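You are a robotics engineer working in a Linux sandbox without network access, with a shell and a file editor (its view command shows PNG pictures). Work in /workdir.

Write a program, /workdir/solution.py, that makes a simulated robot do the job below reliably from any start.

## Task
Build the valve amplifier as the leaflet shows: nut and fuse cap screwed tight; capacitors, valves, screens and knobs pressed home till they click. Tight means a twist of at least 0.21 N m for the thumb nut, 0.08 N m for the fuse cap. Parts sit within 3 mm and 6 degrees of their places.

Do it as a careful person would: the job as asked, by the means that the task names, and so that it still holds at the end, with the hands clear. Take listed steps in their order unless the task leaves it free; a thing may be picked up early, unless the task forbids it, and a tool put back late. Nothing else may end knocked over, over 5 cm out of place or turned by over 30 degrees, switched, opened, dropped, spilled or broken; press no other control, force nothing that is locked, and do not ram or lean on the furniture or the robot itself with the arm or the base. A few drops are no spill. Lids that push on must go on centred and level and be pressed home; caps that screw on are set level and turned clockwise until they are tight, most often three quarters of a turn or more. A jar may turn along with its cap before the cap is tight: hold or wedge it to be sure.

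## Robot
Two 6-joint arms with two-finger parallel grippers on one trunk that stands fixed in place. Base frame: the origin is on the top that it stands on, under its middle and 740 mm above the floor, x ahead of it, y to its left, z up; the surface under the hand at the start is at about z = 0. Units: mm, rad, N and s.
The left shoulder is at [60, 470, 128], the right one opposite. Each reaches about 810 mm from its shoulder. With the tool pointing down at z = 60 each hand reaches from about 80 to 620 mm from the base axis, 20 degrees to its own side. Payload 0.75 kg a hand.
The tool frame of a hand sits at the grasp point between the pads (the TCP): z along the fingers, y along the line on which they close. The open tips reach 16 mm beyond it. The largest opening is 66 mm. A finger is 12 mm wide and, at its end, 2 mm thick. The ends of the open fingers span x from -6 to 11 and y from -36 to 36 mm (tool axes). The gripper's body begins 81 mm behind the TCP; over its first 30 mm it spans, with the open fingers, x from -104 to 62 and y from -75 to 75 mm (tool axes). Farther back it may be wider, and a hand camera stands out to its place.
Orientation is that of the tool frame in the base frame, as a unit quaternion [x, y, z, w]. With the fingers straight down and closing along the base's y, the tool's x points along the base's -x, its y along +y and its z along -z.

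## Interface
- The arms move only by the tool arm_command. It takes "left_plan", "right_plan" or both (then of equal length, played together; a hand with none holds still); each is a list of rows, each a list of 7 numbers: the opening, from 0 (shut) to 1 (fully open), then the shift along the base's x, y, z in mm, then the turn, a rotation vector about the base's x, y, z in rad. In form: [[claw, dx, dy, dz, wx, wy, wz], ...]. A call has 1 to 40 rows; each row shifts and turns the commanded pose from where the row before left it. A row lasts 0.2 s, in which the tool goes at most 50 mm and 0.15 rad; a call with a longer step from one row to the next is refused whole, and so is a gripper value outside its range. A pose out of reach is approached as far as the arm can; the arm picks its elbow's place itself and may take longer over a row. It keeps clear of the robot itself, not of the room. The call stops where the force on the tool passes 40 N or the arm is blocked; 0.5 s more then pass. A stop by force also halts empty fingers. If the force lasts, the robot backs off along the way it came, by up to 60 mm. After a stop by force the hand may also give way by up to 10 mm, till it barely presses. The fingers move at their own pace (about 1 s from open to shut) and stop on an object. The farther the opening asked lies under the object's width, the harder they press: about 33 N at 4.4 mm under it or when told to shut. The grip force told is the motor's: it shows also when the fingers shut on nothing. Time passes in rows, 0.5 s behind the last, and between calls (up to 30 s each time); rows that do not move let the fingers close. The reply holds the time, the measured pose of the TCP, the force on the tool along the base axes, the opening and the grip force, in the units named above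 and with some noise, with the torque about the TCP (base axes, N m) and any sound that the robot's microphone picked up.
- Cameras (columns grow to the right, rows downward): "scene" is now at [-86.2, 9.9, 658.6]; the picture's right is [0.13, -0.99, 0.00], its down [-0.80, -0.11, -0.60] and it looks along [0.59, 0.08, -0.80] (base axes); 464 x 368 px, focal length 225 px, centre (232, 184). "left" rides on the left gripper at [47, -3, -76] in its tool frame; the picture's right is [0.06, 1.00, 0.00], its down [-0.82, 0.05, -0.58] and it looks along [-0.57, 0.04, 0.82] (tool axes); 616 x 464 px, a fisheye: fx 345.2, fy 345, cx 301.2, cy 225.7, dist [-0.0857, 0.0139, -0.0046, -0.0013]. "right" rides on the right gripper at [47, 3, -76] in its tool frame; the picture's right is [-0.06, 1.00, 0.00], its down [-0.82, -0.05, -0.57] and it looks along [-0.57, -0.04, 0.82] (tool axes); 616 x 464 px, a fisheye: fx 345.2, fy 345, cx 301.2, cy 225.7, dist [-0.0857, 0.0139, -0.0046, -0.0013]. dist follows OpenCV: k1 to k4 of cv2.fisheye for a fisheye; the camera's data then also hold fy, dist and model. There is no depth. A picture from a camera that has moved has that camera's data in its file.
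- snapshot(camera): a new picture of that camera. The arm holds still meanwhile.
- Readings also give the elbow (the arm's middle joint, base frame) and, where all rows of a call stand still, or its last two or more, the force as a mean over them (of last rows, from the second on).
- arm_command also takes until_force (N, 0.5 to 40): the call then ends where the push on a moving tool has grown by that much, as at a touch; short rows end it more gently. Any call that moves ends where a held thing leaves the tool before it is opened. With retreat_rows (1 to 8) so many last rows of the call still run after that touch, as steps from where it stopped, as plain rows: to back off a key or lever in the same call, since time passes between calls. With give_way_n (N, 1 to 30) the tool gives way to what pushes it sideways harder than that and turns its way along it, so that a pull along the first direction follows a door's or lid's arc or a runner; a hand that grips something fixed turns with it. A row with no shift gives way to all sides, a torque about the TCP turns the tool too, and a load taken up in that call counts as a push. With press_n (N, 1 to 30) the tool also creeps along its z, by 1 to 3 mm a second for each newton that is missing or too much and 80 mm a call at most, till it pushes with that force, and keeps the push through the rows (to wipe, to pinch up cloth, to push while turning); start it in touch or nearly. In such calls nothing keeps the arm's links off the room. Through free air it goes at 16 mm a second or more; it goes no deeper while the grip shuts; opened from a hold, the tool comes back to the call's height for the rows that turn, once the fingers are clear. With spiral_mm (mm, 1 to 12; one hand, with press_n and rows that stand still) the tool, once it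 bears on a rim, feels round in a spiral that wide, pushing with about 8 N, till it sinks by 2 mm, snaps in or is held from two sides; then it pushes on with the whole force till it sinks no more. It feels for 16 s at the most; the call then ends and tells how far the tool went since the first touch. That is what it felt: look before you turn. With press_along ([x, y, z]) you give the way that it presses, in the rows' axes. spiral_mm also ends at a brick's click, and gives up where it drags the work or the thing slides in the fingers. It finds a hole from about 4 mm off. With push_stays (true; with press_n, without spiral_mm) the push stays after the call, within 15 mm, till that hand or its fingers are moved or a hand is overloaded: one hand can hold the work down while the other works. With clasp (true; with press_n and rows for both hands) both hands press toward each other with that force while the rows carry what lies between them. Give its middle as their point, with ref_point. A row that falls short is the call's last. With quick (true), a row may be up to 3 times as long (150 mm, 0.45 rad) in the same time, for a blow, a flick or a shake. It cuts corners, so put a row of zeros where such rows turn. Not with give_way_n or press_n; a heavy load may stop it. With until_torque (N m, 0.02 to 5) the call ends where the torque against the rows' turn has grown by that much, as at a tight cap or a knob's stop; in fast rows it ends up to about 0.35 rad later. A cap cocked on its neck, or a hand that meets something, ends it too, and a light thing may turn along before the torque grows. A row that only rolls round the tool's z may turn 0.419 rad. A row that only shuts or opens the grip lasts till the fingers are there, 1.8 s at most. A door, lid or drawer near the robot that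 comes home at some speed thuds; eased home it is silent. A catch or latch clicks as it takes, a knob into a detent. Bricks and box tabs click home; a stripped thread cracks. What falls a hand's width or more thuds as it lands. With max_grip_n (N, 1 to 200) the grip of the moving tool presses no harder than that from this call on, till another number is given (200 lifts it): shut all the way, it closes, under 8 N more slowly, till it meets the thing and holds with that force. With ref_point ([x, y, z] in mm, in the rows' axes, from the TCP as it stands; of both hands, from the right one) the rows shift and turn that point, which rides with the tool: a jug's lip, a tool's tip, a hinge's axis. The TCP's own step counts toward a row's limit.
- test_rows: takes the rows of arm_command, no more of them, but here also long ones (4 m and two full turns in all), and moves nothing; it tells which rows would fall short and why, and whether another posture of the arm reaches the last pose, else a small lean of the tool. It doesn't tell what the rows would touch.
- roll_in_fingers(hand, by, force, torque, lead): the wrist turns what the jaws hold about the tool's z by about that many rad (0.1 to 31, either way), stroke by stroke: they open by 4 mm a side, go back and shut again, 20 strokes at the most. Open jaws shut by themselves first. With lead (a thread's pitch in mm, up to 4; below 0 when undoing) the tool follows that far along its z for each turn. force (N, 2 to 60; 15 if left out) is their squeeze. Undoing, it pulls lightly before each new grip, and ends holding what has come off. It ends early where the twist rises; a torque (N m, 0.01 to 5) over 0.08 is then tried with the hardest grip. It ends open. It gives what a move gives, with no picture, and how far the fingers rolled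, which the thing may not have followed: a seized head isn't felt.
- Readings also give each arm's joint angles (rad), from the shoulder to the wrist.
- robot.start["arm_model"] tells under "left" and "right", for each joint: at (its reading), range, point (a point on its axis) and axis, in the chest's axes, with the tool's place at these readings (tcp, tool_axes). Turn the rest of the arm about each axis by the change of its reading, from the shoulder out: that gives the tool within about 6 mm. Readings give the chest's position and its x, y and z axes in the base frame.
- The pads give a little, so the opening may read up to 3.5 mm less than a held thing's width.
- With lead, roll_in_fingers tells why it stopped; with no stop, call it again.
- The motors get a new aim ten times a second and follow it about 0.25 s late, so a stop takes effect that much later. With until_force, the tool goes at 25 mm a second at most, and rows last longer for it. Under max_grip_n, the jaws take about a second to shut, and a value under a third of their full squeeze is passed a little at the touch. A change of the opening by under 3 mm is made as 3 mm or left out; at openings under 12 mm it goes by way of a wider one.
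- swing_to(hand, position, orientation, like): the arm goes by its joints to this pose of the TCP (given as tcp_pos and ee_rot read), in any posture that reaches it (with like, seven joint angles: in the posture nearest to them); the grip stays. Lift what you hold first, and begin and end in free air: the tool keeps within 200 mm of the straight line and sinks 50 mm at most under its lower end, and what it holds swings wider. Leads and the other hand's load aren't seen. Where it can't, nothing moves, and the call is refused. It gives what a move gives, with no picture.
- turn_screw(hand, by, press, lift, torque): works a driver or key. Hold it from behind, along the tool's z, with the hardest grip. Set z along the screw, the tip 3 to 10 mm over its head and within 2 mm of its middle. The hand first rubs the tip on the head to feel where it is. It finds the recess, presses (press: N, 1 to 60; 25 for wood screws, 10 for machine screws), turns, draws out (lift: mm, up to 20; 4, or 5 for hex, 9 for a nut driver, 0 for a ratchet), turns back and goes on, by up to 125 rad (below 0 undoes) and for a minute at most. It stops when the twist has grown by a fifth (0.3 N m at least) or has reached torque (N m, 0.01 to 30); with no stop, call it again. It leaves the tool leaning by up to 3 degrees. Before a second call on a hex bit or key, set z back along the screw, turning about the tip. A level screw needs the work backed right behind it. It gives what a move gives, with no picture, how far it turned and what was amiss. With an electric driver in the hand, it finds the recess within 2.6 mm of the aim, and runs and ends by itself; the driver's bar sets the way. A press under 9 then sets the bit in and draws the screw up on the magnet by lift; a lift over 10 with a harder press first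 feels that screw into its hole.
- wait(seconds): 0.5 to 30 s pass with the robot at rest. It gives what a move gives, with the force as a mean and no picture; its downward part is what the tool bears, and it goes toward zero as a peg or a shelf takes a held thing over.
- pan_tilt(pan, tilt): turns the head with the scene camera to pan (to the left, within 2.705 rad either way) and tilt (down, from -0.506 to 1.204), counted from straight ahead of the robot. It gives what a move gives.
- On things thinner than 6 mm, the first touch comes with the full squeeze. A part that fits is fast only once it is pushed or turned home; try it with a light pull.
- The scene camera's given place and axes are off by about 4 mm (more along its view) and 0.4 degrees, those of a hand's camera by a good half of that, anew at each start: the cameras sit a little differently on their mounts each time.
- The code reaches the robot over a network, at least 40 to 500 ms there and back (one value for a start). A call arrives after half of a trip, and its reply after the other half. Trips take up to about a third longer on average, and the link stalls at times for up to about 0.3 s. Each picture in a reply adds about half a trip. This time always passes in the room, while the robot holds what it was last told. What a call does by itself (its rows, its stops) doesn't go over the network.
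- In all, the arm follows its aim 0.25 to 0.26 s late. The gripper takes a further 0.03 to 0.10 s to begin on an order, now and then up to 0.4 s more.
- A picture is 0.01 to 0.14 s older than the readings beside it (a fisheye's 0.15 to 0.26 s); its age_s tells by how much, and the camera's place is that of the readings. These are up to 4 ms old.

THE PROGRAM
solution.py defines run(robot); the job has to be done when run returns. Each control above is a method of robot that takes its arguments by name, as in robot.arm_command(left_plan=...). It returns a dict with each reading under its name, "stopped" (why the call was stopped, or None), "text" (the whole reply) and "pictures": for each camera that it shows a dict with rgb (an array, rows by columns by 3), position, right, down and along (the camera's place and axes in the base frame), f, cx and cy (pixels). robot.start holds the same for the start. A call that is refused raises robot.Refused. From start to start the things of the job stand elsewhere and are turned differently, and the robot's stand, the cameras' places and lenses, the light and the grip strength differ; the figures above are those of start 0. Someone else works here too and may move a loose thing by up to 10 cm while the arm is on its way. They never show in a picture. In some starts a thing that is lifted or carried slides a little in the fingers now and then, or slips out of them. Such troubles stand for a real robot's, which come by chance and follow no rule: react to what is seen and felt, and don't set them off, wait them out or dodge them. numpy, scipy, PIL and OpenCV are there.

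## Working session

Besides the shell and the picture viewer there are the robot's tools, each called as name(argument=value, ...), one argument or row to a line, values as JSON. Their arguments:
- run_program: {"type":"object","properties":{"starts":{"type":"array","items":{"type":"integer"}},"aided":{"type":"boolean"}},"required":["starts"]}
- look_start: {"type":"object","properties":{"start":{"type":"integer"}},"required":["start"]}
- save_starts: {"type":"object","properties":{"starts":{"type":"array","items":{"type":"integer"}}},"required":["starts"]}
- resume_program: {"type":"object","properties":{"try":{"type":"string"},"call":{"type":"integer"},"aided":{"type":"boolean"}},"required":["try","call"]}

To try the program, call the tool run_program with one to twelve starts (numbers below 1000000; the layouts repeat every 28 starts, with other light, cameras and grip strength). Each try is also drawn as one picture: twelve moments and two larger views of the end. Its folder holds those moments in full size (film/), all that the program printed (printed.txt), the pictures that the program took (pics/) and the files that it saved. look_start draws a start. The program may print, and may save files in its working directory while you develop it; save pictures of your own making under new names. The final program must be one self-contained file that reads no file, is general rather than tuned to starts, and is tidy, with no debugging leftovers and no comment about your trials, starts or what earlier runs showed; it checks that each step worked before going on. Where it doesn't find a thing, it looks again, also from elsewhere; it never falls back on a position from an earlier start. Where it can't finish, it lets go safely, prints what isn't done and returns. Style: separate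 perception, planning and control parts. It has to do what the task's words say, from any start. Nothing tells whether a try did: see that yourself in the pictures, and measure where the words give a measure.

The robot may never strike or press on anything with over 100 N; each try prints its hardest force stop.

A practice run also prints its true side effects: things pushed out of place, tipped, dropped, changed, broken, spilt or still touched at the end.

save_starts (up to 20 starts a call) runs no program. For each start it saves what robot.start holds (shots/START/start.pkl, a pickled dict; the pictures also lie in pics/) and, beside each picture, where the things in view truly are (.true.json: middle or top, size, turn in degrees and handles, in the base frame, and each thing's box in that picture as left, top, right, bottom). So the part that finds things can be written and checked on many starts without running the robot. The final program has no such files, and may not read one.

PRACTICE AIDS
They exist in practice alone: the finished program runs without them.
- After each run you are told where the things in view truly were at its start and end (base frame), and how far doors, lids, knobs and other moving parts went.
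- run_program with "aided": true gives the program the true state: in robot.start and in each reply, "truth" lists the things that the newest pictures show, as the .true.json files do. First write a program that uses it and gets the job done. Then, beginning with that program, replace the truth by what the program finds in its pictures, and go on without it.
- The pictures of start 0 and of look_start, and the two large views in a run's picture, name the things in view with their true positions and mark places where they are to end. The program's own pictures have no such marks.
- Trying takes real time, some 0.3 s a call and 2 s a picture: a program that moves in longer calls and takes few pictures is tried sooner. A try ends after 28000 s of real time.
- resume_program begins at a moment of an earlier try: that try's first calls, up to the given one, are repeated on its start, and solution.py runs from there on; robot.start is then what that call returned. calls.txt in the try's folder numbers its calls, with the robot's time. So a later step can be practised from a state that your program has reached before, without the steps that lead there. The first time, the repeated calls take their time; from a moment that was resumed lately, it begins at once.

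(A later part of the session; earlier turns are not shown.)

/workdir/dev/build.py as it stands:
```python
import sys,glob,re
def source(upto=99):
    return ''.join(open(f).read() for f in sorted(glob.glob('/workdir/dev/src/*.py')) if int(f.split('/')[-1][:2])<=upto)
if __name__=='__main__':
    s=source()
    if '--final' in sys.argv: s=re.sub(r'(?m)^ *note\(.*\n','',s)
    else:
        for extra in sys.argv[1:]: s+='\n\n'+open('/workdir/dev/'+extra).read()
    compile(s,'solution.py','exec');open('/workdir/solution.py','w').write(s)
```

```bash
cd /workdir/dev; cat src/26_parts*
```

```text
# =====================================================================================================
# Perception: the parts
# =====================================================================================================

def tones(picture):
    """Each pixel's warmth, greenness and lightness, counted from those of the wood around it."""
    r, g, b = np.moveaxis(np.log(picture.smooth), -1, 0)
    values = np.dstack([r - b, g - (r + b) / 2, g])
    small = values[::8, ::8]
    wood = (np.abs(small[..., 0] - 0.7) < 0.35) & (np.abs(small[..., 1] - 0.06) < 0.15) & (small[..., 2] > 3.7)
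    wood &= picture.blocked[::8, ::8] == 0
    usual = np.median(small[wood], 0) if wood.sum() > 25 else np.array([0.65, 0.05, 4.8])
    wood &= np.abs(small[..., 0] - usual[0] + 0.3 * np.maximum(small[..., 2] - usual[2], 0)) < 0.17
    sums = cv2.GaussianBlur(np.dstack([(small - usual) * wood[..., None], wood]).astype(np.float32), (0, 0), 4)
    local = (usual + sums[..., :3] / (sums[..., 3:] + 0.03)).astype(np.float32)
    return values - cv2.resize(local, values.shape[1::-1])


@lru_cache(maxsize=1)
def looks_of(picture):
    """For each look, an image that runs from -1 (unlike it) to 1 (like it); 0 where the view is blocked."""
    warm, green, light = np.moveaxis(tones(picture), -1, 0)
    bright = np.clip(light, 0, 1)
    looks = np.zeros((GLASS + 1,) + warm.shape, np.float32)

    def define(look, *margins):
        looks[look] = np.clip(np.min(margins, 0), -1, 1) * (picture.blocked == 0)

    define(WARM, (warm + light + 0.72) * 2.5)
    define(WOOD, (0.17 - np.abs(warm)) * 10, (0.08 - np.abs(green)) * 20, (light + 0.8) * 4)
    define(BLUE, (-0.255 - green - 0.15 * warm + 0.5 * np.clip(-0.9 - warm, 0, 0.3)) * 9, (-0.4 - warm) * 4)
    define(GREEN, (green - 0.15) * 7, (-0.05 - warm) * 4)
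    define(RED, (-0.17 - green) * 7, (warm + 0.3) * 4)
    define(GREENISH, (green - 0.03) * 9)
    define(REDDISH, (-0.04 - green) * 9)
    define(ORANGE, (warm - 0.25 + 0.6 * bright) * 3.5, (0.17 - green) * 12, (green + 0.15) * 10)
    define(YELLOW, (green + 0.08 * np.clip(warm, 0, 1) - 0.13 + 0.1 * bright) * 9, (warm + 0.8 * bright + 0.05) * 4)
    define(GREY, (-0.23 - warm) * 5, (light + 1.5 * np.minimum(warm + 0.55, 0) + 0.33) * 4, (0.08 - green) * 12, (green + 0.17) * 15)
    define(BRASS, (light - 0.25) * 4, (-0.1 - warm) * 5, np.minimum((green + 0.08) * 15, 0.6))
    define(BAND, np.maximum((green - 0.035) * 14, -0.2), np.maximum((warm + 0.35) * 4, -0.2))
    define(LIT, (light + 0.6) * 2.5)
    define(SHADE, (-0.35 - light) * 2.5)
    define(SMOKY, (-0.2 - warm) * 6, (warm + 0.74) * 8, (0.1 - green) * 12, (green + 0.19) * 15, 1.1 - 2.5 * np.clip(light, 0, 0.6))
    define(DARK, (-0.66 - light - 0.8 * warm) * 3, (warm - light + 0.27) * 4, (0.1 - green) * 10, (green + 0.17) * 15)
    define(SILVER, (-0.3 - warm) * 5, (warm + 1.0) * 6, (0.1 - green) * 12, (green + 0.2) * 15)
    define(SMOKY, np.maximum(looks[SMOKY], looks[DARK]))
    define(BRASS, np.maximum(looks[BRASS], looks[YELLOW]))
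    define(MIRROR, -np.maximum(np.maximum(looks[BLUE], 0.5 * looks[DARK]), 0))
    return looks


def cast(kind, feet, axes, eye, rays, grown=0.0):
    """For each pose (foot, axis) of a part and each ray, the look that the ray meets; -1 where it passes by."""
    offsets, axes, rays = (np.asarray(v, np.float32) for v in (eye - feet, axes, rays))
    start, climb_rate = (offsets * axes).sum(1)[:, None], axes @ rays.T
    climb_rate[np.abs(climb_rate) < 1e-5] = 1e-5
    a = np.maximum(1 - climb_rate ** 2, 1e-6)
    b = offsets @ rays.T - climb_rate * start
    spare = b * b - a * ((offsets ** 2).sum(1)[:, None] - start ** 2)
    nearest, met = np.full(a.shape, np.inf, np.float32), np.full(a.shape, -1, np.int8)
    for low, high, radius, look in kind.guise(axes[0, 2] > 0.7)[1]:
        root = np.sqrt(np.maximum(spare + a * (radius + grown) ** 2, 0))
        ends = (low - grown - start) / climb_rate, (high + grown - start) / climb_rate
        wall, face = (-b - root) / a, np.minimum(*ends)
        enter = np.maximum(wall, face)
        hit = (enter < np.minimum((root - b) / a, np.maximum(*ends))) & (enter < nearest)
        if look == GLASS:
            met[hit & (met < 0)] = GLASS
            continue
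        if look == METAL:
            outward = offsets[:, 2:] + enter * rays[:, 2] - (start + enter * climb_rate) * axes[:, 2:]
            upward = rays[:, 2] + 2 * np.where(wall > face, root * outward / radius ** 2, -climb_rate * axes[:, 2:])
            look = np.where(upward > 0.05, GREY, MIRROR)
        nearest, met = np.where(hit, enter, nearest), np.where(hit, look, met).astype(np.int8)
    return met


class Patch:
    """The rays of a picture through a ball, with the looks that they show."""

    def __init__(self, picture, middle, radius, count):
        self.eye = picture.eye
        across, up = square_to(unit(middle - self.eye))
        index = np.arange(count) + 0.5
        distance = np.linalg.norm(middle - self.eye)
        reach = radius * distance / math.sqrt(max(distance ** 2 - radius ** 2, 0.3 * distance ** 2)) * np.sqrt(index / count)
        points = middle + (reach * np.cos(2.39996 * index))[:, None] * across + (reach * np.sin(2.39996 * index))[:, None] * up
        self.rays = unit(points - self.eye)
        pixels = picture.project(points)
        self.free = sample(picture.blocked, pixels, 1) == 0
        self.looks = np.array([sample(image, pixels) for image in looks_of(picture)] + [np.zeros(count)])

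    def scores(self, kind, feet, axes):
        met = cast(kind, feet, axes, self.eye, self.rays)
        return (self.looks[met, np.arange(len(self.rays))] * np.where(met == BAND, 3, 1)).sum(1)

    def judge(self, kind, foot, axis):
        """How well a part at this pose fits (1 at best), and how much of it is in view."""
        met, grown = (cast(kind, foot[None], axis[None], self.eye, self.rays, size)[0] for size in (0, 1.5))
        around = (cast(kind, foot[None], axis[None], self.eye, self.rays, 6)[0] >= 0) & (grown < 0) & self.free
        values = self.looks[met, np.arange(len(met))]
        groups = [values[(met == look) & self.free] for look in range(BLUE, MIRROR)]
        weights = np.sqrt([len(group) for group in groups])
        if not weights.any() or not around.any():
            return 0.0, 0.0
        inside = sum(weight * group.mean() for weight, group in zip(weights, groups) if weight) / weights.sum()
        spill = (self.looks[kind.guise(axis[2] > 0.7)[0], around] > 0).mean()
        return float(inside + values[met >= MIRROR].sum() / (met >= 0).sum() - 1.5 * spill), float(self.free[met >= 0].mean())


def resting(kind, state, guesses, level=0.0):
    """Feet and axes for rows of (x, y, heading) of a part's middle."""
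    if state == LYING:
        axes = np.c_[np.cos(guesses[:, 2]), np.sin(guesses[:, 2]), np.zeros(len(guesses))]
    else:
        axes = np.tile(UP if state == STANDING else -UP, (len(guesses), 1))
    height = level + (kind.radius if state == LYING else kind.height / 2)
    return np.c_[guesses[:, :2], np.full(len(guesses), height)] - axes * kind.height / 2, axes


def fit_resting(picture, kind, state, middle, heading_guess, doubt, level=0.0, rays=500):
    """Fits a part that rests on a level, near a guess of its middle and of its heading (None: any)."""
    size = math.hypot(kind.radius, kind.height / 2)
    turn = 0.0 if state != LYING else doubt / 40
    headings = np.linspace(0, 2 * math.pi, 400) if heading_guess is None else heading_guess + math.pi * np.arange(120)
    guesses = np.random.default_rng(0).normal(size=(len(headings), 3)) * [doubt, doubt, turn] / 2
    guesses += np.c_[np.tile(middle[:2], (len(headings), 1)), headings]
    middle = np.r_[middle[:2], level + (kind.radius if state == LYING else kind.height / 2)]
    for count, spread in ((400, doubt / 3), (rays, doubt / 16 + 0.4)):
        patch = Patch(picture, middle, size + 3 * spread + 6, count)
        best, value = climb(lambda g: patch.scores(kind, *resting(kind, state, g, level)), guesses,
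                            np.array([spread, spread, spread / 25]), 3, 60)
        guesses, middle[:2] = best[None], best[:2]
    feet, axes = resting(kind, state, np.array([best, best + [0, 0, math.pi]]), level)
    lead = np.subtract(*patch.scores(kind, feet, axes))
    index = int(lead < 0)
    part = Part(kind, feet[index], axes[index], *patch.judge(kind, feet[index], axes[index]), abs(lead) / max(value, 1))
    if kind is FUSE_STAND:
        part.fit = min(part.fit, rim_contrast(picture, part))
    return part


def rim_contrast(picture, stand):
    """How clearly the wooden stand's top is lighter than what lies around it."""
    ring = np.array([heading(angle) for angle in np.arange(24) * math.pi / 12])
    inner, outer = (stand.foot + UP * STAND_TOP + (stand.kind.radius + step) * ring for step in (-2, 2))
    contrast = np.log(sample(picture.smooth, picture.project(inner), 1) / sample(picture.smooth, picture.project(outer), 1))
    free = picture.sees(inner) & picture.sees(outer)
    return float(np.clip(10 * contrast[free, 0], -1, 1).mean()) if free.sum() > 8 else 0.0


def way_round_by_ends(picture, tube):
    """Evidence that a lying capacitor or screen points as its axis says: its metal top mirrors the wood."""
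    for sign in (1, -1):
        end = tube.middle + sign * tube.axis * tube.kind.height / 2
        facing = sign * tube.axis @ unit(picture.eye - end)
        points = end + np.array([y * np.cross(UP, tube.axis) + z * UP for y in (-9, -7, 7, 9) for z in (-3, 0, 3)])
        if facing > 0.25:
            seen = sample(looks_of(picture)[WARM], picture.project(points)).mean()
            return sign * seen * min(4 * (facing - 0.25), 1) * min(250 / np.linalg.norm(picture.eye - end), 1)
    return 0.0


def seeds(picture, look, room):
    """Pixels in the middle of patches of a look that lie on the wood, with each patch's half width in mm."""
    looks = looks_of(picture)
    image = cv2.GaussianBlur(np.maximum(looks[look], 0), (0, 0), 1.5)
    depth = cv2.distanceTransform((image > 0.2).astype(np.uint8), cv2.DIST_L2, 3) + image
    rows, columns = np.nonzero((depth >= cv2.dilate(depth, np.ones((21, 21)))) & (image > 0.3))
    order = np.argsort(-depth[rows, columns])
    pixels = np.c_[columns, rows][order].astype(float)
    spots = picture.on_level(pixels, 15.0)
    distance = np.linalg.norm(spots - picture.eye, axis=1)
    ring = spots[:, None] + 50 * np.array([heading(a) for a in np.arange(16) * math.pi / 8])
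    wood = sample(looks[WOOD], picture.project(ring)) * (room.from_furniture(ring) > 10)
    good = (wood.sum(1) > 0.5) & (distance < 450) & room.in_work_area(spots) & ~room.hidden(picture.eye, spots)
    return zip(pixels[good], (depth[rows, columns][order] * distance / picture.focal[0])[good])


def find_loose(picture, room, kinds, any_state=False):
    """Every part of these kinds that the picture seems to show on the table."""
    finds = []
    guises = [(kind, state, *kind.guise(state == STANDING)) for kind in kinds
              for state in ((STANDING, LYING, UPSIDE_DOWN) if any_state else (kind.usually,))]
    for look in sorted({key for _, _, key, _ in guises}, key=lambda look: (look == GREY, look)):
        for pixel, half_width in seeds(picture, look, room):
            ray = picture.rays(pixel)[None]
            if any(f.fit > 0.4 and cast(f.kind, f.foot[None], f.axis[None], picture.eye, ray, 2)[0, 0] >= 0 for f in finds):
                continue
            for kind, state, _, pieces in (guise for guise in guises if guise[2] == look):
                size = max(radius for *_, radius, shown in pieces if shown in (look, METAL, DARK, BRASS))
                if not 0.3 * size < half_width < 1.35 * size + 2 + (state != LYING) * size * kind.height / 150:
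                    continue
                start = picture.on_level(pixel, kind.radius if state == LYING else 0.85 * kind.height)
                find = fit_resting(picture, kind, state, start, None if state == LYING else 0.0,
                                   8 + kind.height / 3 if state == LYING else 4 + size / 2)
                if find.fit > 0.15 and find.view > 0.6 and room.from_furniture(find.core * [1, 1, 0] + UP * 15).min() > kind.radius - 3:
                    finds.append(find)
    return finds


def overlap(a, b):
    """How deep two parts would lie in each other."""
    apart = np.linalg.norm((a.core[:, None] - b.core)[..., :2], axis=-1).min()
    return a.kind.radius + b.kind.radius - apart


def refit(picture, part, doubt, rays=500):
    """A part fitted anew in a picture, as round as it was, with what the picture tells for that way round."""
    seen = fit_resting(picture, part.kind, part.state, part.middle, part.heading, doubt, part.level, rays)
    seen = seen if seen.axis @ part.axis >= 0 else seen.reversed()
    if seen.state == LYING:
        seen.way_round = way_round_by_ends(picture, seen) * (seen.fit > 0.2) if seen.kind in TUBES else 5 * seen.way_round * max(seen.fit, 0)
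    return seen


def averaged(find, fits, eyes):
    """One pose from a find's fits in several pictures; it fits the worse the less they agree."""
    weights = np.array([(f.view * 250 / max(np.linalg.norm(f.middle - eye), 200)) ** 3 for f, eye in zip(fits, eyes)])
    support = np.array([f.fit for f in fits]) * weights
    if not (support > 0).any():
        return Part(find.kind, find.foot, find.axis)
    trust = np.maximum(support, 0) ** 2
    axis, middle = unit(trust @ [f.axis for f in fits]), trust @ [f.middle for f in fits] / trust.sum()
    scatter = np.array([np.linalg.norm(f.middle - middle) + 20 * np.linalg.norm(np.cross(f.axis, axis)) for f in fits])
    fit = np.minimum(support, support / (1 + (scatter / 8) ** 4)).sum() / (weights.sum() + 0.3)
    way_round = [f.way_round for f in fits] @ (np.ones(len(fits)) if find.kind in TUBES else weights)
    part = Part(find.kind, middle - axis * find.kind.height / 2, axis, fit, 1.0, way_round)
    return part if way_round >= 0 else part.reversed()


def take_stock(pictures, room, wanted, known=(), any_state=False):
    """The best finds in the pictures for the wanted numbers of each kind, apart from the known parts."""
    candidates = []
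    for find in sorted((f for p in pictures for f in find_loose(p, room, wanted, any_state)), key=lambda f: -f.fit):
        if not any(c.kind is find.kind and c.state == find.state and np.linalg.norm(c.middle - find.middle) < 10 for c in candidates):
            candidates.append(find)
    fits, eyes = {find: [] for find in candidates}, {find: [] for find in candidates}
    for picture in pictures:
        for find in candidates:
            middle = find.middle[None]
            if np.linalg.norm(middle - picture.eye) < 480 and picture.sees(middle)[0] and not room.hidden(picture.eye, middle)[0]:
                fits[find].append(refit(picture, find, 6))
                eyes[find].append(picture.eye)
    chosen = []
    for find in sorted((averaged(c, fits[c], eyes[c]) for c in candidates), key=lambda f: -f.fit):
        lacking = sum(c.kind is find.kind for c in chosen) < wanted[find.kind]
        if lacking and find.fit > 0.15 and all(overlap(find, other) < 8 for other in (*chosen, *known)):
            chosen.append(find)
    return chosen


def bare_cells(picture, cells):
    """Which cells of the table the picture shows as bare wood."""
    rays = cells - picture.eye
    distance = np.linalg.norm(rays, axis=-1)
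    wood = sample(cv2.blur(looks_of(picture)[WOOD], (3, 3)), picture.project(cells))
    return (wood > 0.1) & (distance < 650) & (rays[..., 2] < -0.35 * distance)
```

```bash
cd /workdir/dev; cat lib.py tools.py nv.sh t40.py ed.py; ls /workdir; ls /workdir/runs 2>/dev/null | tail -30
```

```text
import build,pickle,json,time,sys
exec(compile(build.source(),'lib_src','exec'))
def note(*a,**k): pass
from tools import sheet,load,snaps
np.set_printoptions(precision=2,suppress=True,linewidth=170)
def truth(s):
    seen={}
    for c in ['scene','left','right']:
        for t in json.load(open(f'/workdir/shots/{s%28}/pics/000_{c}.true.json'))['things']: seen[(t['name'],tuple(t['centre']))]=t
    return list(seen.values())
def given(d):
    u,_,vt=np.linalg.svd(np.array([d['right'],d['down'],d['along']]).T);return pose(u@vt,d['position'])
def session(run):
    D=load(run);C=Calibration();C.__dict__.update({k:v for k,v in D['cal'].items() if k!='arms'})
    room=Room(C,D['leaflet']);pics=[]
    for i,e in enumerate(D['log']):
        if 'joints' in e:
            T=C.tool(e['side'],e['joints']);P=Picture(e['data'],T@C.mount(e['side']));P.block_fingers(T,e['gap']);P.taken=e['side'],e['joints'],e['gap'];P.tag=e['tag'];P.index=i+1;P.tool=T;pics.append(P)
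    return D,C,room,pics
RUNS=['008_start0','008_start12','008_start25']+['009_start%d'%s for s in (1,15,22,9,18,23,27,2,19,7)]
NAMES={'ring transformer':TRANSFORMER,'clamp disc':DISC,'fuse':FUSE_STAND,'thumb nut':NUT,'blue capacitor':CAPACITOR,'red rectifier valve':RED_VALVE,'large black valve':BLACK_VALVE,'small green valve':GREEN_VALVE,'valve screen':SCREEN,'red knob':RED_KNOB,'blue knob':BLUE_KNOB,'yellow knob':YELLOW_KNOB,'fuse cap':FUSE_CAP}
def true_parts(s): return [(NAMES[t['name']],np.array(t['centre'],float)) for t in truth(s) if t['name'] in NAMES]
import numpy as np, pickle, cv2
from scipy.spatial.transform import Rotation as Rot
import glob
class Lazy(dict):
    def __missing__(self,k):
        if k=='rgb': return cv2.imread(self['file'])[...,::-1].copy()
        raise KeyError(k)
def load(run):
    D=pickle.load(open(f'/workdir/runs/{run}/log.pkl','rb'))
    fs=sorted(glob.glob(f'/workdir/runs/{run}/pics/*.png'),key=lambda f:int(f.split('/')[-1].split('_')[0]))[3:]
    for e,f in zip([e for e in D['log'] if e['kind']=='snapshot' and 'data' in e],fs):
        if 'rgb' not in e['data']: e['data']=Lazy(e['data'],file=f)
    return D
def snaps(D,h=None):
    return [(e['h'],e['o']['pictures'][e['h']],e['last']) for e in D['log'] if e['kind']=='snap' and (e['h']==h if h else e['h']!='scene')]
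def campose(p):
    R=np.array([p['right'],p['down'],p['along']]).T
    u,_,vt=np.linalg.svd(R); return u@vt,np.array(p['position'])
def proj(p,X,R=None,t=None):
    if R is None: R,t=campose(p)
    Y=(X-t)@R
    if 'dist' not in p: return np.stack([p['f']*Y[...,0]/Y[...,2]+p['cx'],p['f']*Y[...,1]/Y[...,2]+p['cy']],-1)
    r=np.hypot(Y[...,0],Y[...,1])+1e-9; th=np.arctan2(r,Y[...,2]); k=p['dist']; t2=th*th
    d=th*(1+t2*(k[0]+t2*(k[1]+t2*(k[2]+t2*k[3]))))/r
    return np.stack([p['f']*Y[...,0]*d+p['cx'],p['fy']*Y[...,1]*d+p['cy']],-1)
def sheet(ims,cols,name,scale=1,labels=None):
    ims=[cv2.resize(i,None,fx=scale,fy=scale,interpolation=cv2.INTER_CUBIC if scale>1 else cv2.INTER_AREA) if scale!=1 else i for i in ims]
    h=max(i.shape[0] for i in ims);w=max(i.shape[1] for i in ims);rows=-(-len(ims)//cols)
    W=np.zeros((rows*h,cols*w,3),np.uint8)
    for k,i in enumerate(ims):
        if i.ndim==2: i=np.dstack([i]*3)
        W[k//cols*h:k//cols*h+i.shape[0],k%cols*w:k%cols*w+i.shape[1]]=i
        if labels: cv2.putText(W,str(labels[k]),(k%cols*w+3,k//cols*h+14),0,0.5,(255,255,0),1)
    cv2.imwrite('/workdir/v/'+name+'.png',W[...,::-1])
#!/bin/bash
# nv.sh RUN [from-step-regex] [to-step-regex]
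f=/workdir/runs/$1/notes.txt
awk -v a="$2" -v b="$3" 'BEGIN{on=(a=="")} {if($0 ~ "===== " && a!="" && $0 ~ ("===== " a)) on=1; if(b!="" && $0 ~ ("===== " b)) on=0; if(on) print}' $f | grep -v -E "settled|\] gap |\] at None|changed by as much|torque grew" | sed -E 's/ +/ /g; s/\[ /[/g; s/ \]/]/g' | cut -c1-150
import re,sys,glob
for run in sys.argv[1:]:
    print('####',run)
    step=None;line=''
    for l in open(f'/workdir/runs/{run}/notes.txt'):
        m=re.match(r'\[(\d+) (\d+)s\] (.*)',l.strip())
        if not m: continue
        n,t,s=m.groups();s=re.sub(r'\s+',' ',s).replace('[ ','[').replace(' ]',']')
        vec=[[float(x) for x in v.split()] for v in re.findall(r'\[([-0-9. e]+)\]',s)]
        if s.startswith('====='):
            if line: print(line)
            line=f'{s[6:]}@{n}:';snap=False
        elif s.startswith('plan'): line+=' |'+s.split()[1][0]+s.split()[2]
        elif s.startswith('track'): line+=' tr'+s.split()[1]
        elif s.startswith('peck'): line+=' p%.1f'%vec[1][2]
        elif s.startswith('spiral'): line+=' SPI%.1f'%vec[0][2]
        elif s.startswith('down'): line+=' d%.1f/%.0fN'%(vec[0][2],vec[2][2])
        elif s.startswith('push'):
            if not snap or snap==1: line+=' %s:%.1f/%.0f'%(s.split()[1],vec[0][2],vec[2][2])
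            if snap: snap=2
        elif 'heard' in s: line+=' <'+s.split('heard: ')[1].split()[0].upper()+'>';snap=1 if 'snap' in s else snap
        elif s.startswith('TROUBLE'): line+=' T('+s[8:40]+')'
        elif s.startswith('GIVEN'): line+=' GIVENUP'
        elif s.startswith('TIGHT'): line+=' '+s
        elif s.startswith('search'): line+=' search'
        elif 'passed its limit' in s: line+=' FS'
        elif 'left the' in s or 'slip' in s: line+=' SLIP('+s[:60]+')'
    line=re.sub(r'( \|\S+ \|\S+)\1{2,}',r'\1 ...',line)
    print(line)
def sub(f,a,b,cnt=1):
    s=open('/workdir/dev/src/'+f).read();assert a in s,(f,a);open('/workdir/dev/src/'+f,'w').write(s.replace(a,b,cnt))
def between(f,a,b,new):
    s=open('/workdir/dev/src/'+f).read();i=s.index(a);j=s.index(b,i) if b else len(s);open('/workdir/dev/src/'+f,'w').write(s[:i]+new+s[j:])
dev
pics
runs
shots
solution.py
start0
v
009_start15
009_start18
009_start19
009_start2
009_start22
009_start23
009_start27
009_start7
009_start9
010_start0
011_start0
011_start23
012_start0
012_start23
013_start0
013_start23
013_start9
014_start0
014_start12
014_start23
014_start9
015_start101
015_start102
015_start104
015_start105
015_start108
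015_start110
015_start115
015_start116
015_start118
```

```bash
cd /workdir/dev; python3 t40.py 015_start101 015_start104 015_start118; sh nv.sh 015_start104 "thumb nut" "C1" | head -150
```

```text
#### 015_start101
transformer@51: |l0 tr0.98 p-7.0 d0.6/10N
clamp disc@72: |l0 tr1.00 p-7.9 d0.3/8N
thumb nut@89: |r0 |l0 tr0.99 p-5.2 TIGHT 0.30 38.42
fuse@183: |r0 tr0.99 p-2.3 p-7.6 d1.7/5N
fuse cap@211: |l0 |r0 tr1.00 p-3.3 TIGHT 0.20 19.84
C1@286: |r36 T(the capacitor is not where it wa) search |r-55 |l0 tr0.80 p-7.6 d0.8/7N 8:0.6/11 <SNAP> 14:-0.7/19
C2@337: |r105 |r105 |r43 |r-20 tr0.88 p-2.4 p-1.7 p-3.3 d1.6/3N 8:0.1/9 14:-0.4/15 20:-1.5/20 26:-7.5/22 FS 32:-13.3/1
V2@408: |l43 |l0 tr0.00 tr0.89 p-6.9 d1.7/12N 8:1.7/16 14:1.3/20 <SNAP> 20:0.5/26
V3@450: |r-90 |r-55 |l0 tr0.84 p-3.8 d1.4/6N 8:1.2/15 14:1.1/16 <SNAP> 20:0.3/27
V4@506: |l-61 |l0 tr0.93 p-4.2 d1.7/1N 8:1.6/15 14:1.5/17 <SNAP> 20:0.4/25 FS
screen V2@547: |l-61 |l-61 |l0 tr0.98 p-5.0 d0.5/10N 8:0.2/15 14:-0.0/21 20:-3.4/20 26:-12.1/19 32:-17.1/21
screen V3@590: |l-90 |l43 |l0 |l-142 |l0 |l-142 |l0 |l-142 |l0 |l-142 |l0 |l-142 |l0 |l-142 GIVENUP
screen V4@631: |l-10 |l-142 |l-10 |l-142 |l-10 |l-142 |l-10 |l-142 |l-10 |l-142 |l-10 |l-142 |l-10 |l-142 GIVENUP
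V1@659: |r-55 |l0 tr0.89 p-7.0 d1.1/10N 8:1.0/16 14:1.0/21 <SNAP> 20:0.1/25
V5@697: |l-61 |r0 tr1.00 p-0.8 p-7.4 d1.5/5N 8:1.4/12 14:1.2/16 <SNAP> 20:0.3/22
V6@742: |l43 T(the black valve is not in the fi) search |l43 T(the black valve is not in the fi) search |l-55 |r0 tr0.97 p-5.2 d1.4/7N 8:1.3/9 14:1.3/19 20:1.3/26 26:0.7/30 32:0.3/35
GAIN@815: |l0 tr0.92 p-6.7 d-0.4/11N 8:-0.4/12 <SNAP> 14:-1.3/19
TONE@841: |l0 tr0.98 p-1.9 p-3.7 d1.4/2N 8:-0.4/11 <SNAP> 14:-1.6/14
LEVEL@873: |r0 tr1.00 p-4.6 d0.3/3N 8:-1.4/6 14:-1.6/16 <SNAP> 20:-2.6/20
#### 015_start104
transformer@51: |l-10 FS tr0.96 p-5.9 d1.5/1N
clamp disc@74: |l0 tr0.98 p-3.4 d0.1/2N
thumb nut@97: |r20 |l0 tr0.97 p-4.3 T(the thumb nut is not in the fing) search T(no hand gets at the thumb nut) T(no hand gets at the thumb nut) GIVENUP
fuse@160: |r0 tr0.95 p-4.4 d3.0/3N
fuse cap@182: |l20 T(the fuse cap is not in the finge) search |l20 |r0 tr0.98 p-3.5 TIGHT 0.30 19.29
C1@270: |r50 |l0 tr0.97 p-0.9 p-7.0 d1.9/12N 8:1.4/13 <SNAP> 14:0.5/23
C2@316: |r-55 |r-55 |r-10 tr0.88 p-6.0 d-2.1/3N 8:-1.7/1 14:-2.0/11 <SNAP> 20:-3.9/21
V2@361: |l-90 T(the green valve is not where it ) search search |l43 search search |l0 tr0.94 p-7.7 d1.3/12N 8:1.2/17 14:1.1/23 <SNAP> 20:0.2/23
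V3@471: search search |r50 search search |l0 T(the green valve is not where it ) search search GIVENUP
V4@588: search |l0 T(the green valve is not where it ) search search |l0 T(the green valve is not where it ) search search |l0 T(the green valve is not where it ) GIVENUP
screen V2@670: |l36 |l0 tr0.96 p-4.9 d1.0/8N 8:0.6/12 14:0.6/16 20:-0.6/21 26:-5.8/21 32:-15.6/17
screen V3@712: |r50 |l0 tr0.90 p-7.1 d1.7/11N 8:1.4/15 14:0.5/18 <SNAP> 20:-1.3/22
screen V4@754: |r50
#### 015_start118

[97 230s] ===== thumb nut
[97 230s] plan right 20 18.85 [516.9 -402. 7.] [0. 0. 1.] -> (([100., -60., 7.]), 'standing')
[100 237s] look thumb nut standing fit 0.94 view 1.00 way 0.00 0.00 moved [-1.4 0.7 0.] turn 0.00
[106 250s] in hand [-5.4 0. 18.2] [19.8 -0.3 -53.8]
[111 261s] touch True z off 2.60 [-1.2 -5.7 -1.4]
[113 265s] plan left 0 0.15 [102.3 -63.7 7.] [0. 0. 1.] -> None
[116 273s] look thumb nut standing fit 0.59 view 1.00 way 1.00 0.00 moved [1.5 -4.5 0.] turn 0.00
[121 284s] in hand [-1. -0.2 16.6] [0.3 0.1 -57.3]
[125 292s] track 0.97 shift [-0.1 0.7 0.1]
[129 300s] peck 0 [0.1 0.3 94.2] -> [0.2 -0.2 -4.3] [-0.4 -0.2] [0.8 -0.5 6.4] 26.20
[130 302s] variant low 0.06
[130 302s] roll range 2.65 -2.75 twist 0.03
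[131 306s] rolled 2.45 twist 0.03 [-2.6 3.3 1.2] [-0.2 -1.3 87.2] 26.20
[137 319s] regrip 26.50 0.00 [-0.6 -0.5 19.5]
[138 324s] rolled 7.59 twist 0.02 [-4.1 4.2 -5.9] [-0.8 -1.5 86.9] 26.40
[143 335s] regrip 26.50 -0.01 [-0.6 -1.3 17.5]
[144 342s] rolled 12.73 twist 0.06 [-5.3 4.1 -7.1] [-2.1 -1. 86.3] 26.40
[151 356s] regrip 26.40 -0.03 [-1.8 -1.8 20.8]
[152 362s] rolled 17.69 twist -0.08 [3.5 -2.8 5.2] [-6.1 -0.3 88.4] 23.50
[152 362s] TROUBLE the thumb nut is not in the fingers
[160 379s] search thumb nut 150 [(([174.1, 115.9, 7.]), 'upside down', np.float64(0.18))]
[160 379s] TROUBLE no hand gets at the thumb nut
[160 379s] TROUBLE no hand gets at the thumb nut
[160 379s] GIVEN UP thumb nut
[160 379s] ===== fuse
[160 379s] plan right 0 0.04 [334.4 -146.8 18.] [0. 0. 1.] -> None
[162 386s] look fuse stand standing fit 0.78 view 1.00 way 0.00 0.00 moved [0.5 2.8 0.] turn 0.00
[166 396s] in hand [2.4 3.4 32.9] [0.3 -0.4 -57.3]
[171 404s] track 0.95 shift [-3.3 5.2 -1.]
[177 416s] peck 0 [-0.3 -0.4 60.3] -> [0.3 -0.7 -4.4] [0.7 -0.5] [8.5 9.6 0.2] 4.90
[178 418s] down [0.4 -0.6 3.] [0.9 -0.7] [3.5 6.3 3.] 4.90
[182 422s] ===== fuse cap
[182 422s] plan left 20 17.46 [244.4 283.4 13.5] [0. 0. 1.] -> (([100. , 60. , 13.5]), 'standing')
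[185 430s] look fuse cap standing fit 0.81 view 1.00 way 0.00 0.00 moved [-0.3 0.7 0.] turn 0.00
[190 442s] in hand [-5.8 -0.5 23.9] [19.7 0.2 -53.8]
[190 442s] TROUBLE the fuse cap is not in the fingers
[197 453s] search fuse cap 150 [(([205.8, 335.5, 13.5]), 'standing', np.float64(0.33))]
[197 453s] plan left 20 17.59 [205.8 335.5 13.5] [0. 0. 1.] -> (([100. , 60. , 13.5]), 'standing')
[199 459s] look fuse cap standing fit 0.76 view 1.00 way 0.00 0.00 moved [0.5 0.2 0.] turn 0.00
[204 470s] in hand [-7.4 -0.3 25.1] [19.9 0. -53.7]
[209 481s] touch True z off -0.30 [1.4 -3.5 0.4]
[211 484s] plan right 0 0.14 [102.9 60.8 13.5] [0. 0. 1.] -> None
[214 493s] look fuse cap standing fit 0.60 view 1.00 way 1.00 0.00 moved [2.1 2.9 0.] turn 0.00
[220 506s] in hand [-0. 2.6 25.1] [-0. -0.4 -57.3]
[224 513s] track 0.98 shift [-0.1 0.9 -0.7]
[229 523s] over [0.5 -0.4 66.7] [6.3 7.4 0.8]
[231 528s] peck 0 [0.1 0. 63.7] -> [-0.4 -0.1 -3.5] [0.3 -0.3] [4.8 6.3 12.5] 21.80
[232 529s] variant cap grip 200
[232 529s] variant low 0.06
[232 529s] roll range -2.67 2.73 twist 0.02
[233 532s] rolled 2.46 twist 0.02 [-7.8 -8.3 1.5] [0.8 -0.5 53.6] 21.80
[238 542s] regrip 21.40 -0.05 [0.9 0.3 27.9]
[239 550s] rolled 7.60 twist 0.03 [-9.5 -11.2 -9.] [-0.3 -0.4 53.1] 21.40
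[245 562s] regrip 21.20 -0.03 [-0.2 0. 27.9]
[246 570s] rolled 12.75 twist 0.07 [-9. -9.1 -7.3] [-0.4 -2.1 51.9] 21.20
[253 584s] regrip 21.10 -0.04 [-1.4 -0.1 26.3]
[254 586s] rolled 13.79 twist -0.04 [3. 3. 0.9] [2.7 0.3 52.] 20.90
[255 592s] slow 0.10 by 0.228 twist 0.06 [1.1 2.1 3.4] [3.5 -0.2 51.8] 20.70
[259 598s] regrip 21.20 0.01 [0.1 -0.3 23.2]
[260 606s] rolled 18.83 twist -0.17 [-2.2 -1.8 -0.3] [-1. -2.8 50.3] 21.20
[261 608s] slow 0.10 by 0.016 twist -0.07 [-0.2 0.3 0.6] [-1. -2.8 50.4] 21.20
[262 612s] slow 0.15 by 0.130 twist -0.05 [-0.7 -0.1 -0.5] [-1.1 -2.6 50.3] 21.20
[263 614s] slow 0.20 by 0.014 twist -0.12 [1.2 0.7 0.4] [-1.1 -2.6 50.3] 21.20
[264 616s] slow 0.25 by 0.032 twist -0.02 [-1. -0.3 0.9] [-1.2 -2.5 50.4] 21.20
[265 619s] slow 0.30 by 0.050 twist -0.00 [-0.2 0.6 -0.1] [-1.4 -2.4 50.4] 21.20
[266 624s] slow 0.40 by 0.217 twist 0.23 [-0.2 -1.6 -3.7] [-3.3 -1.1 50.1] 20.70
[266 624s] TIGHT 0.30 19.29
```

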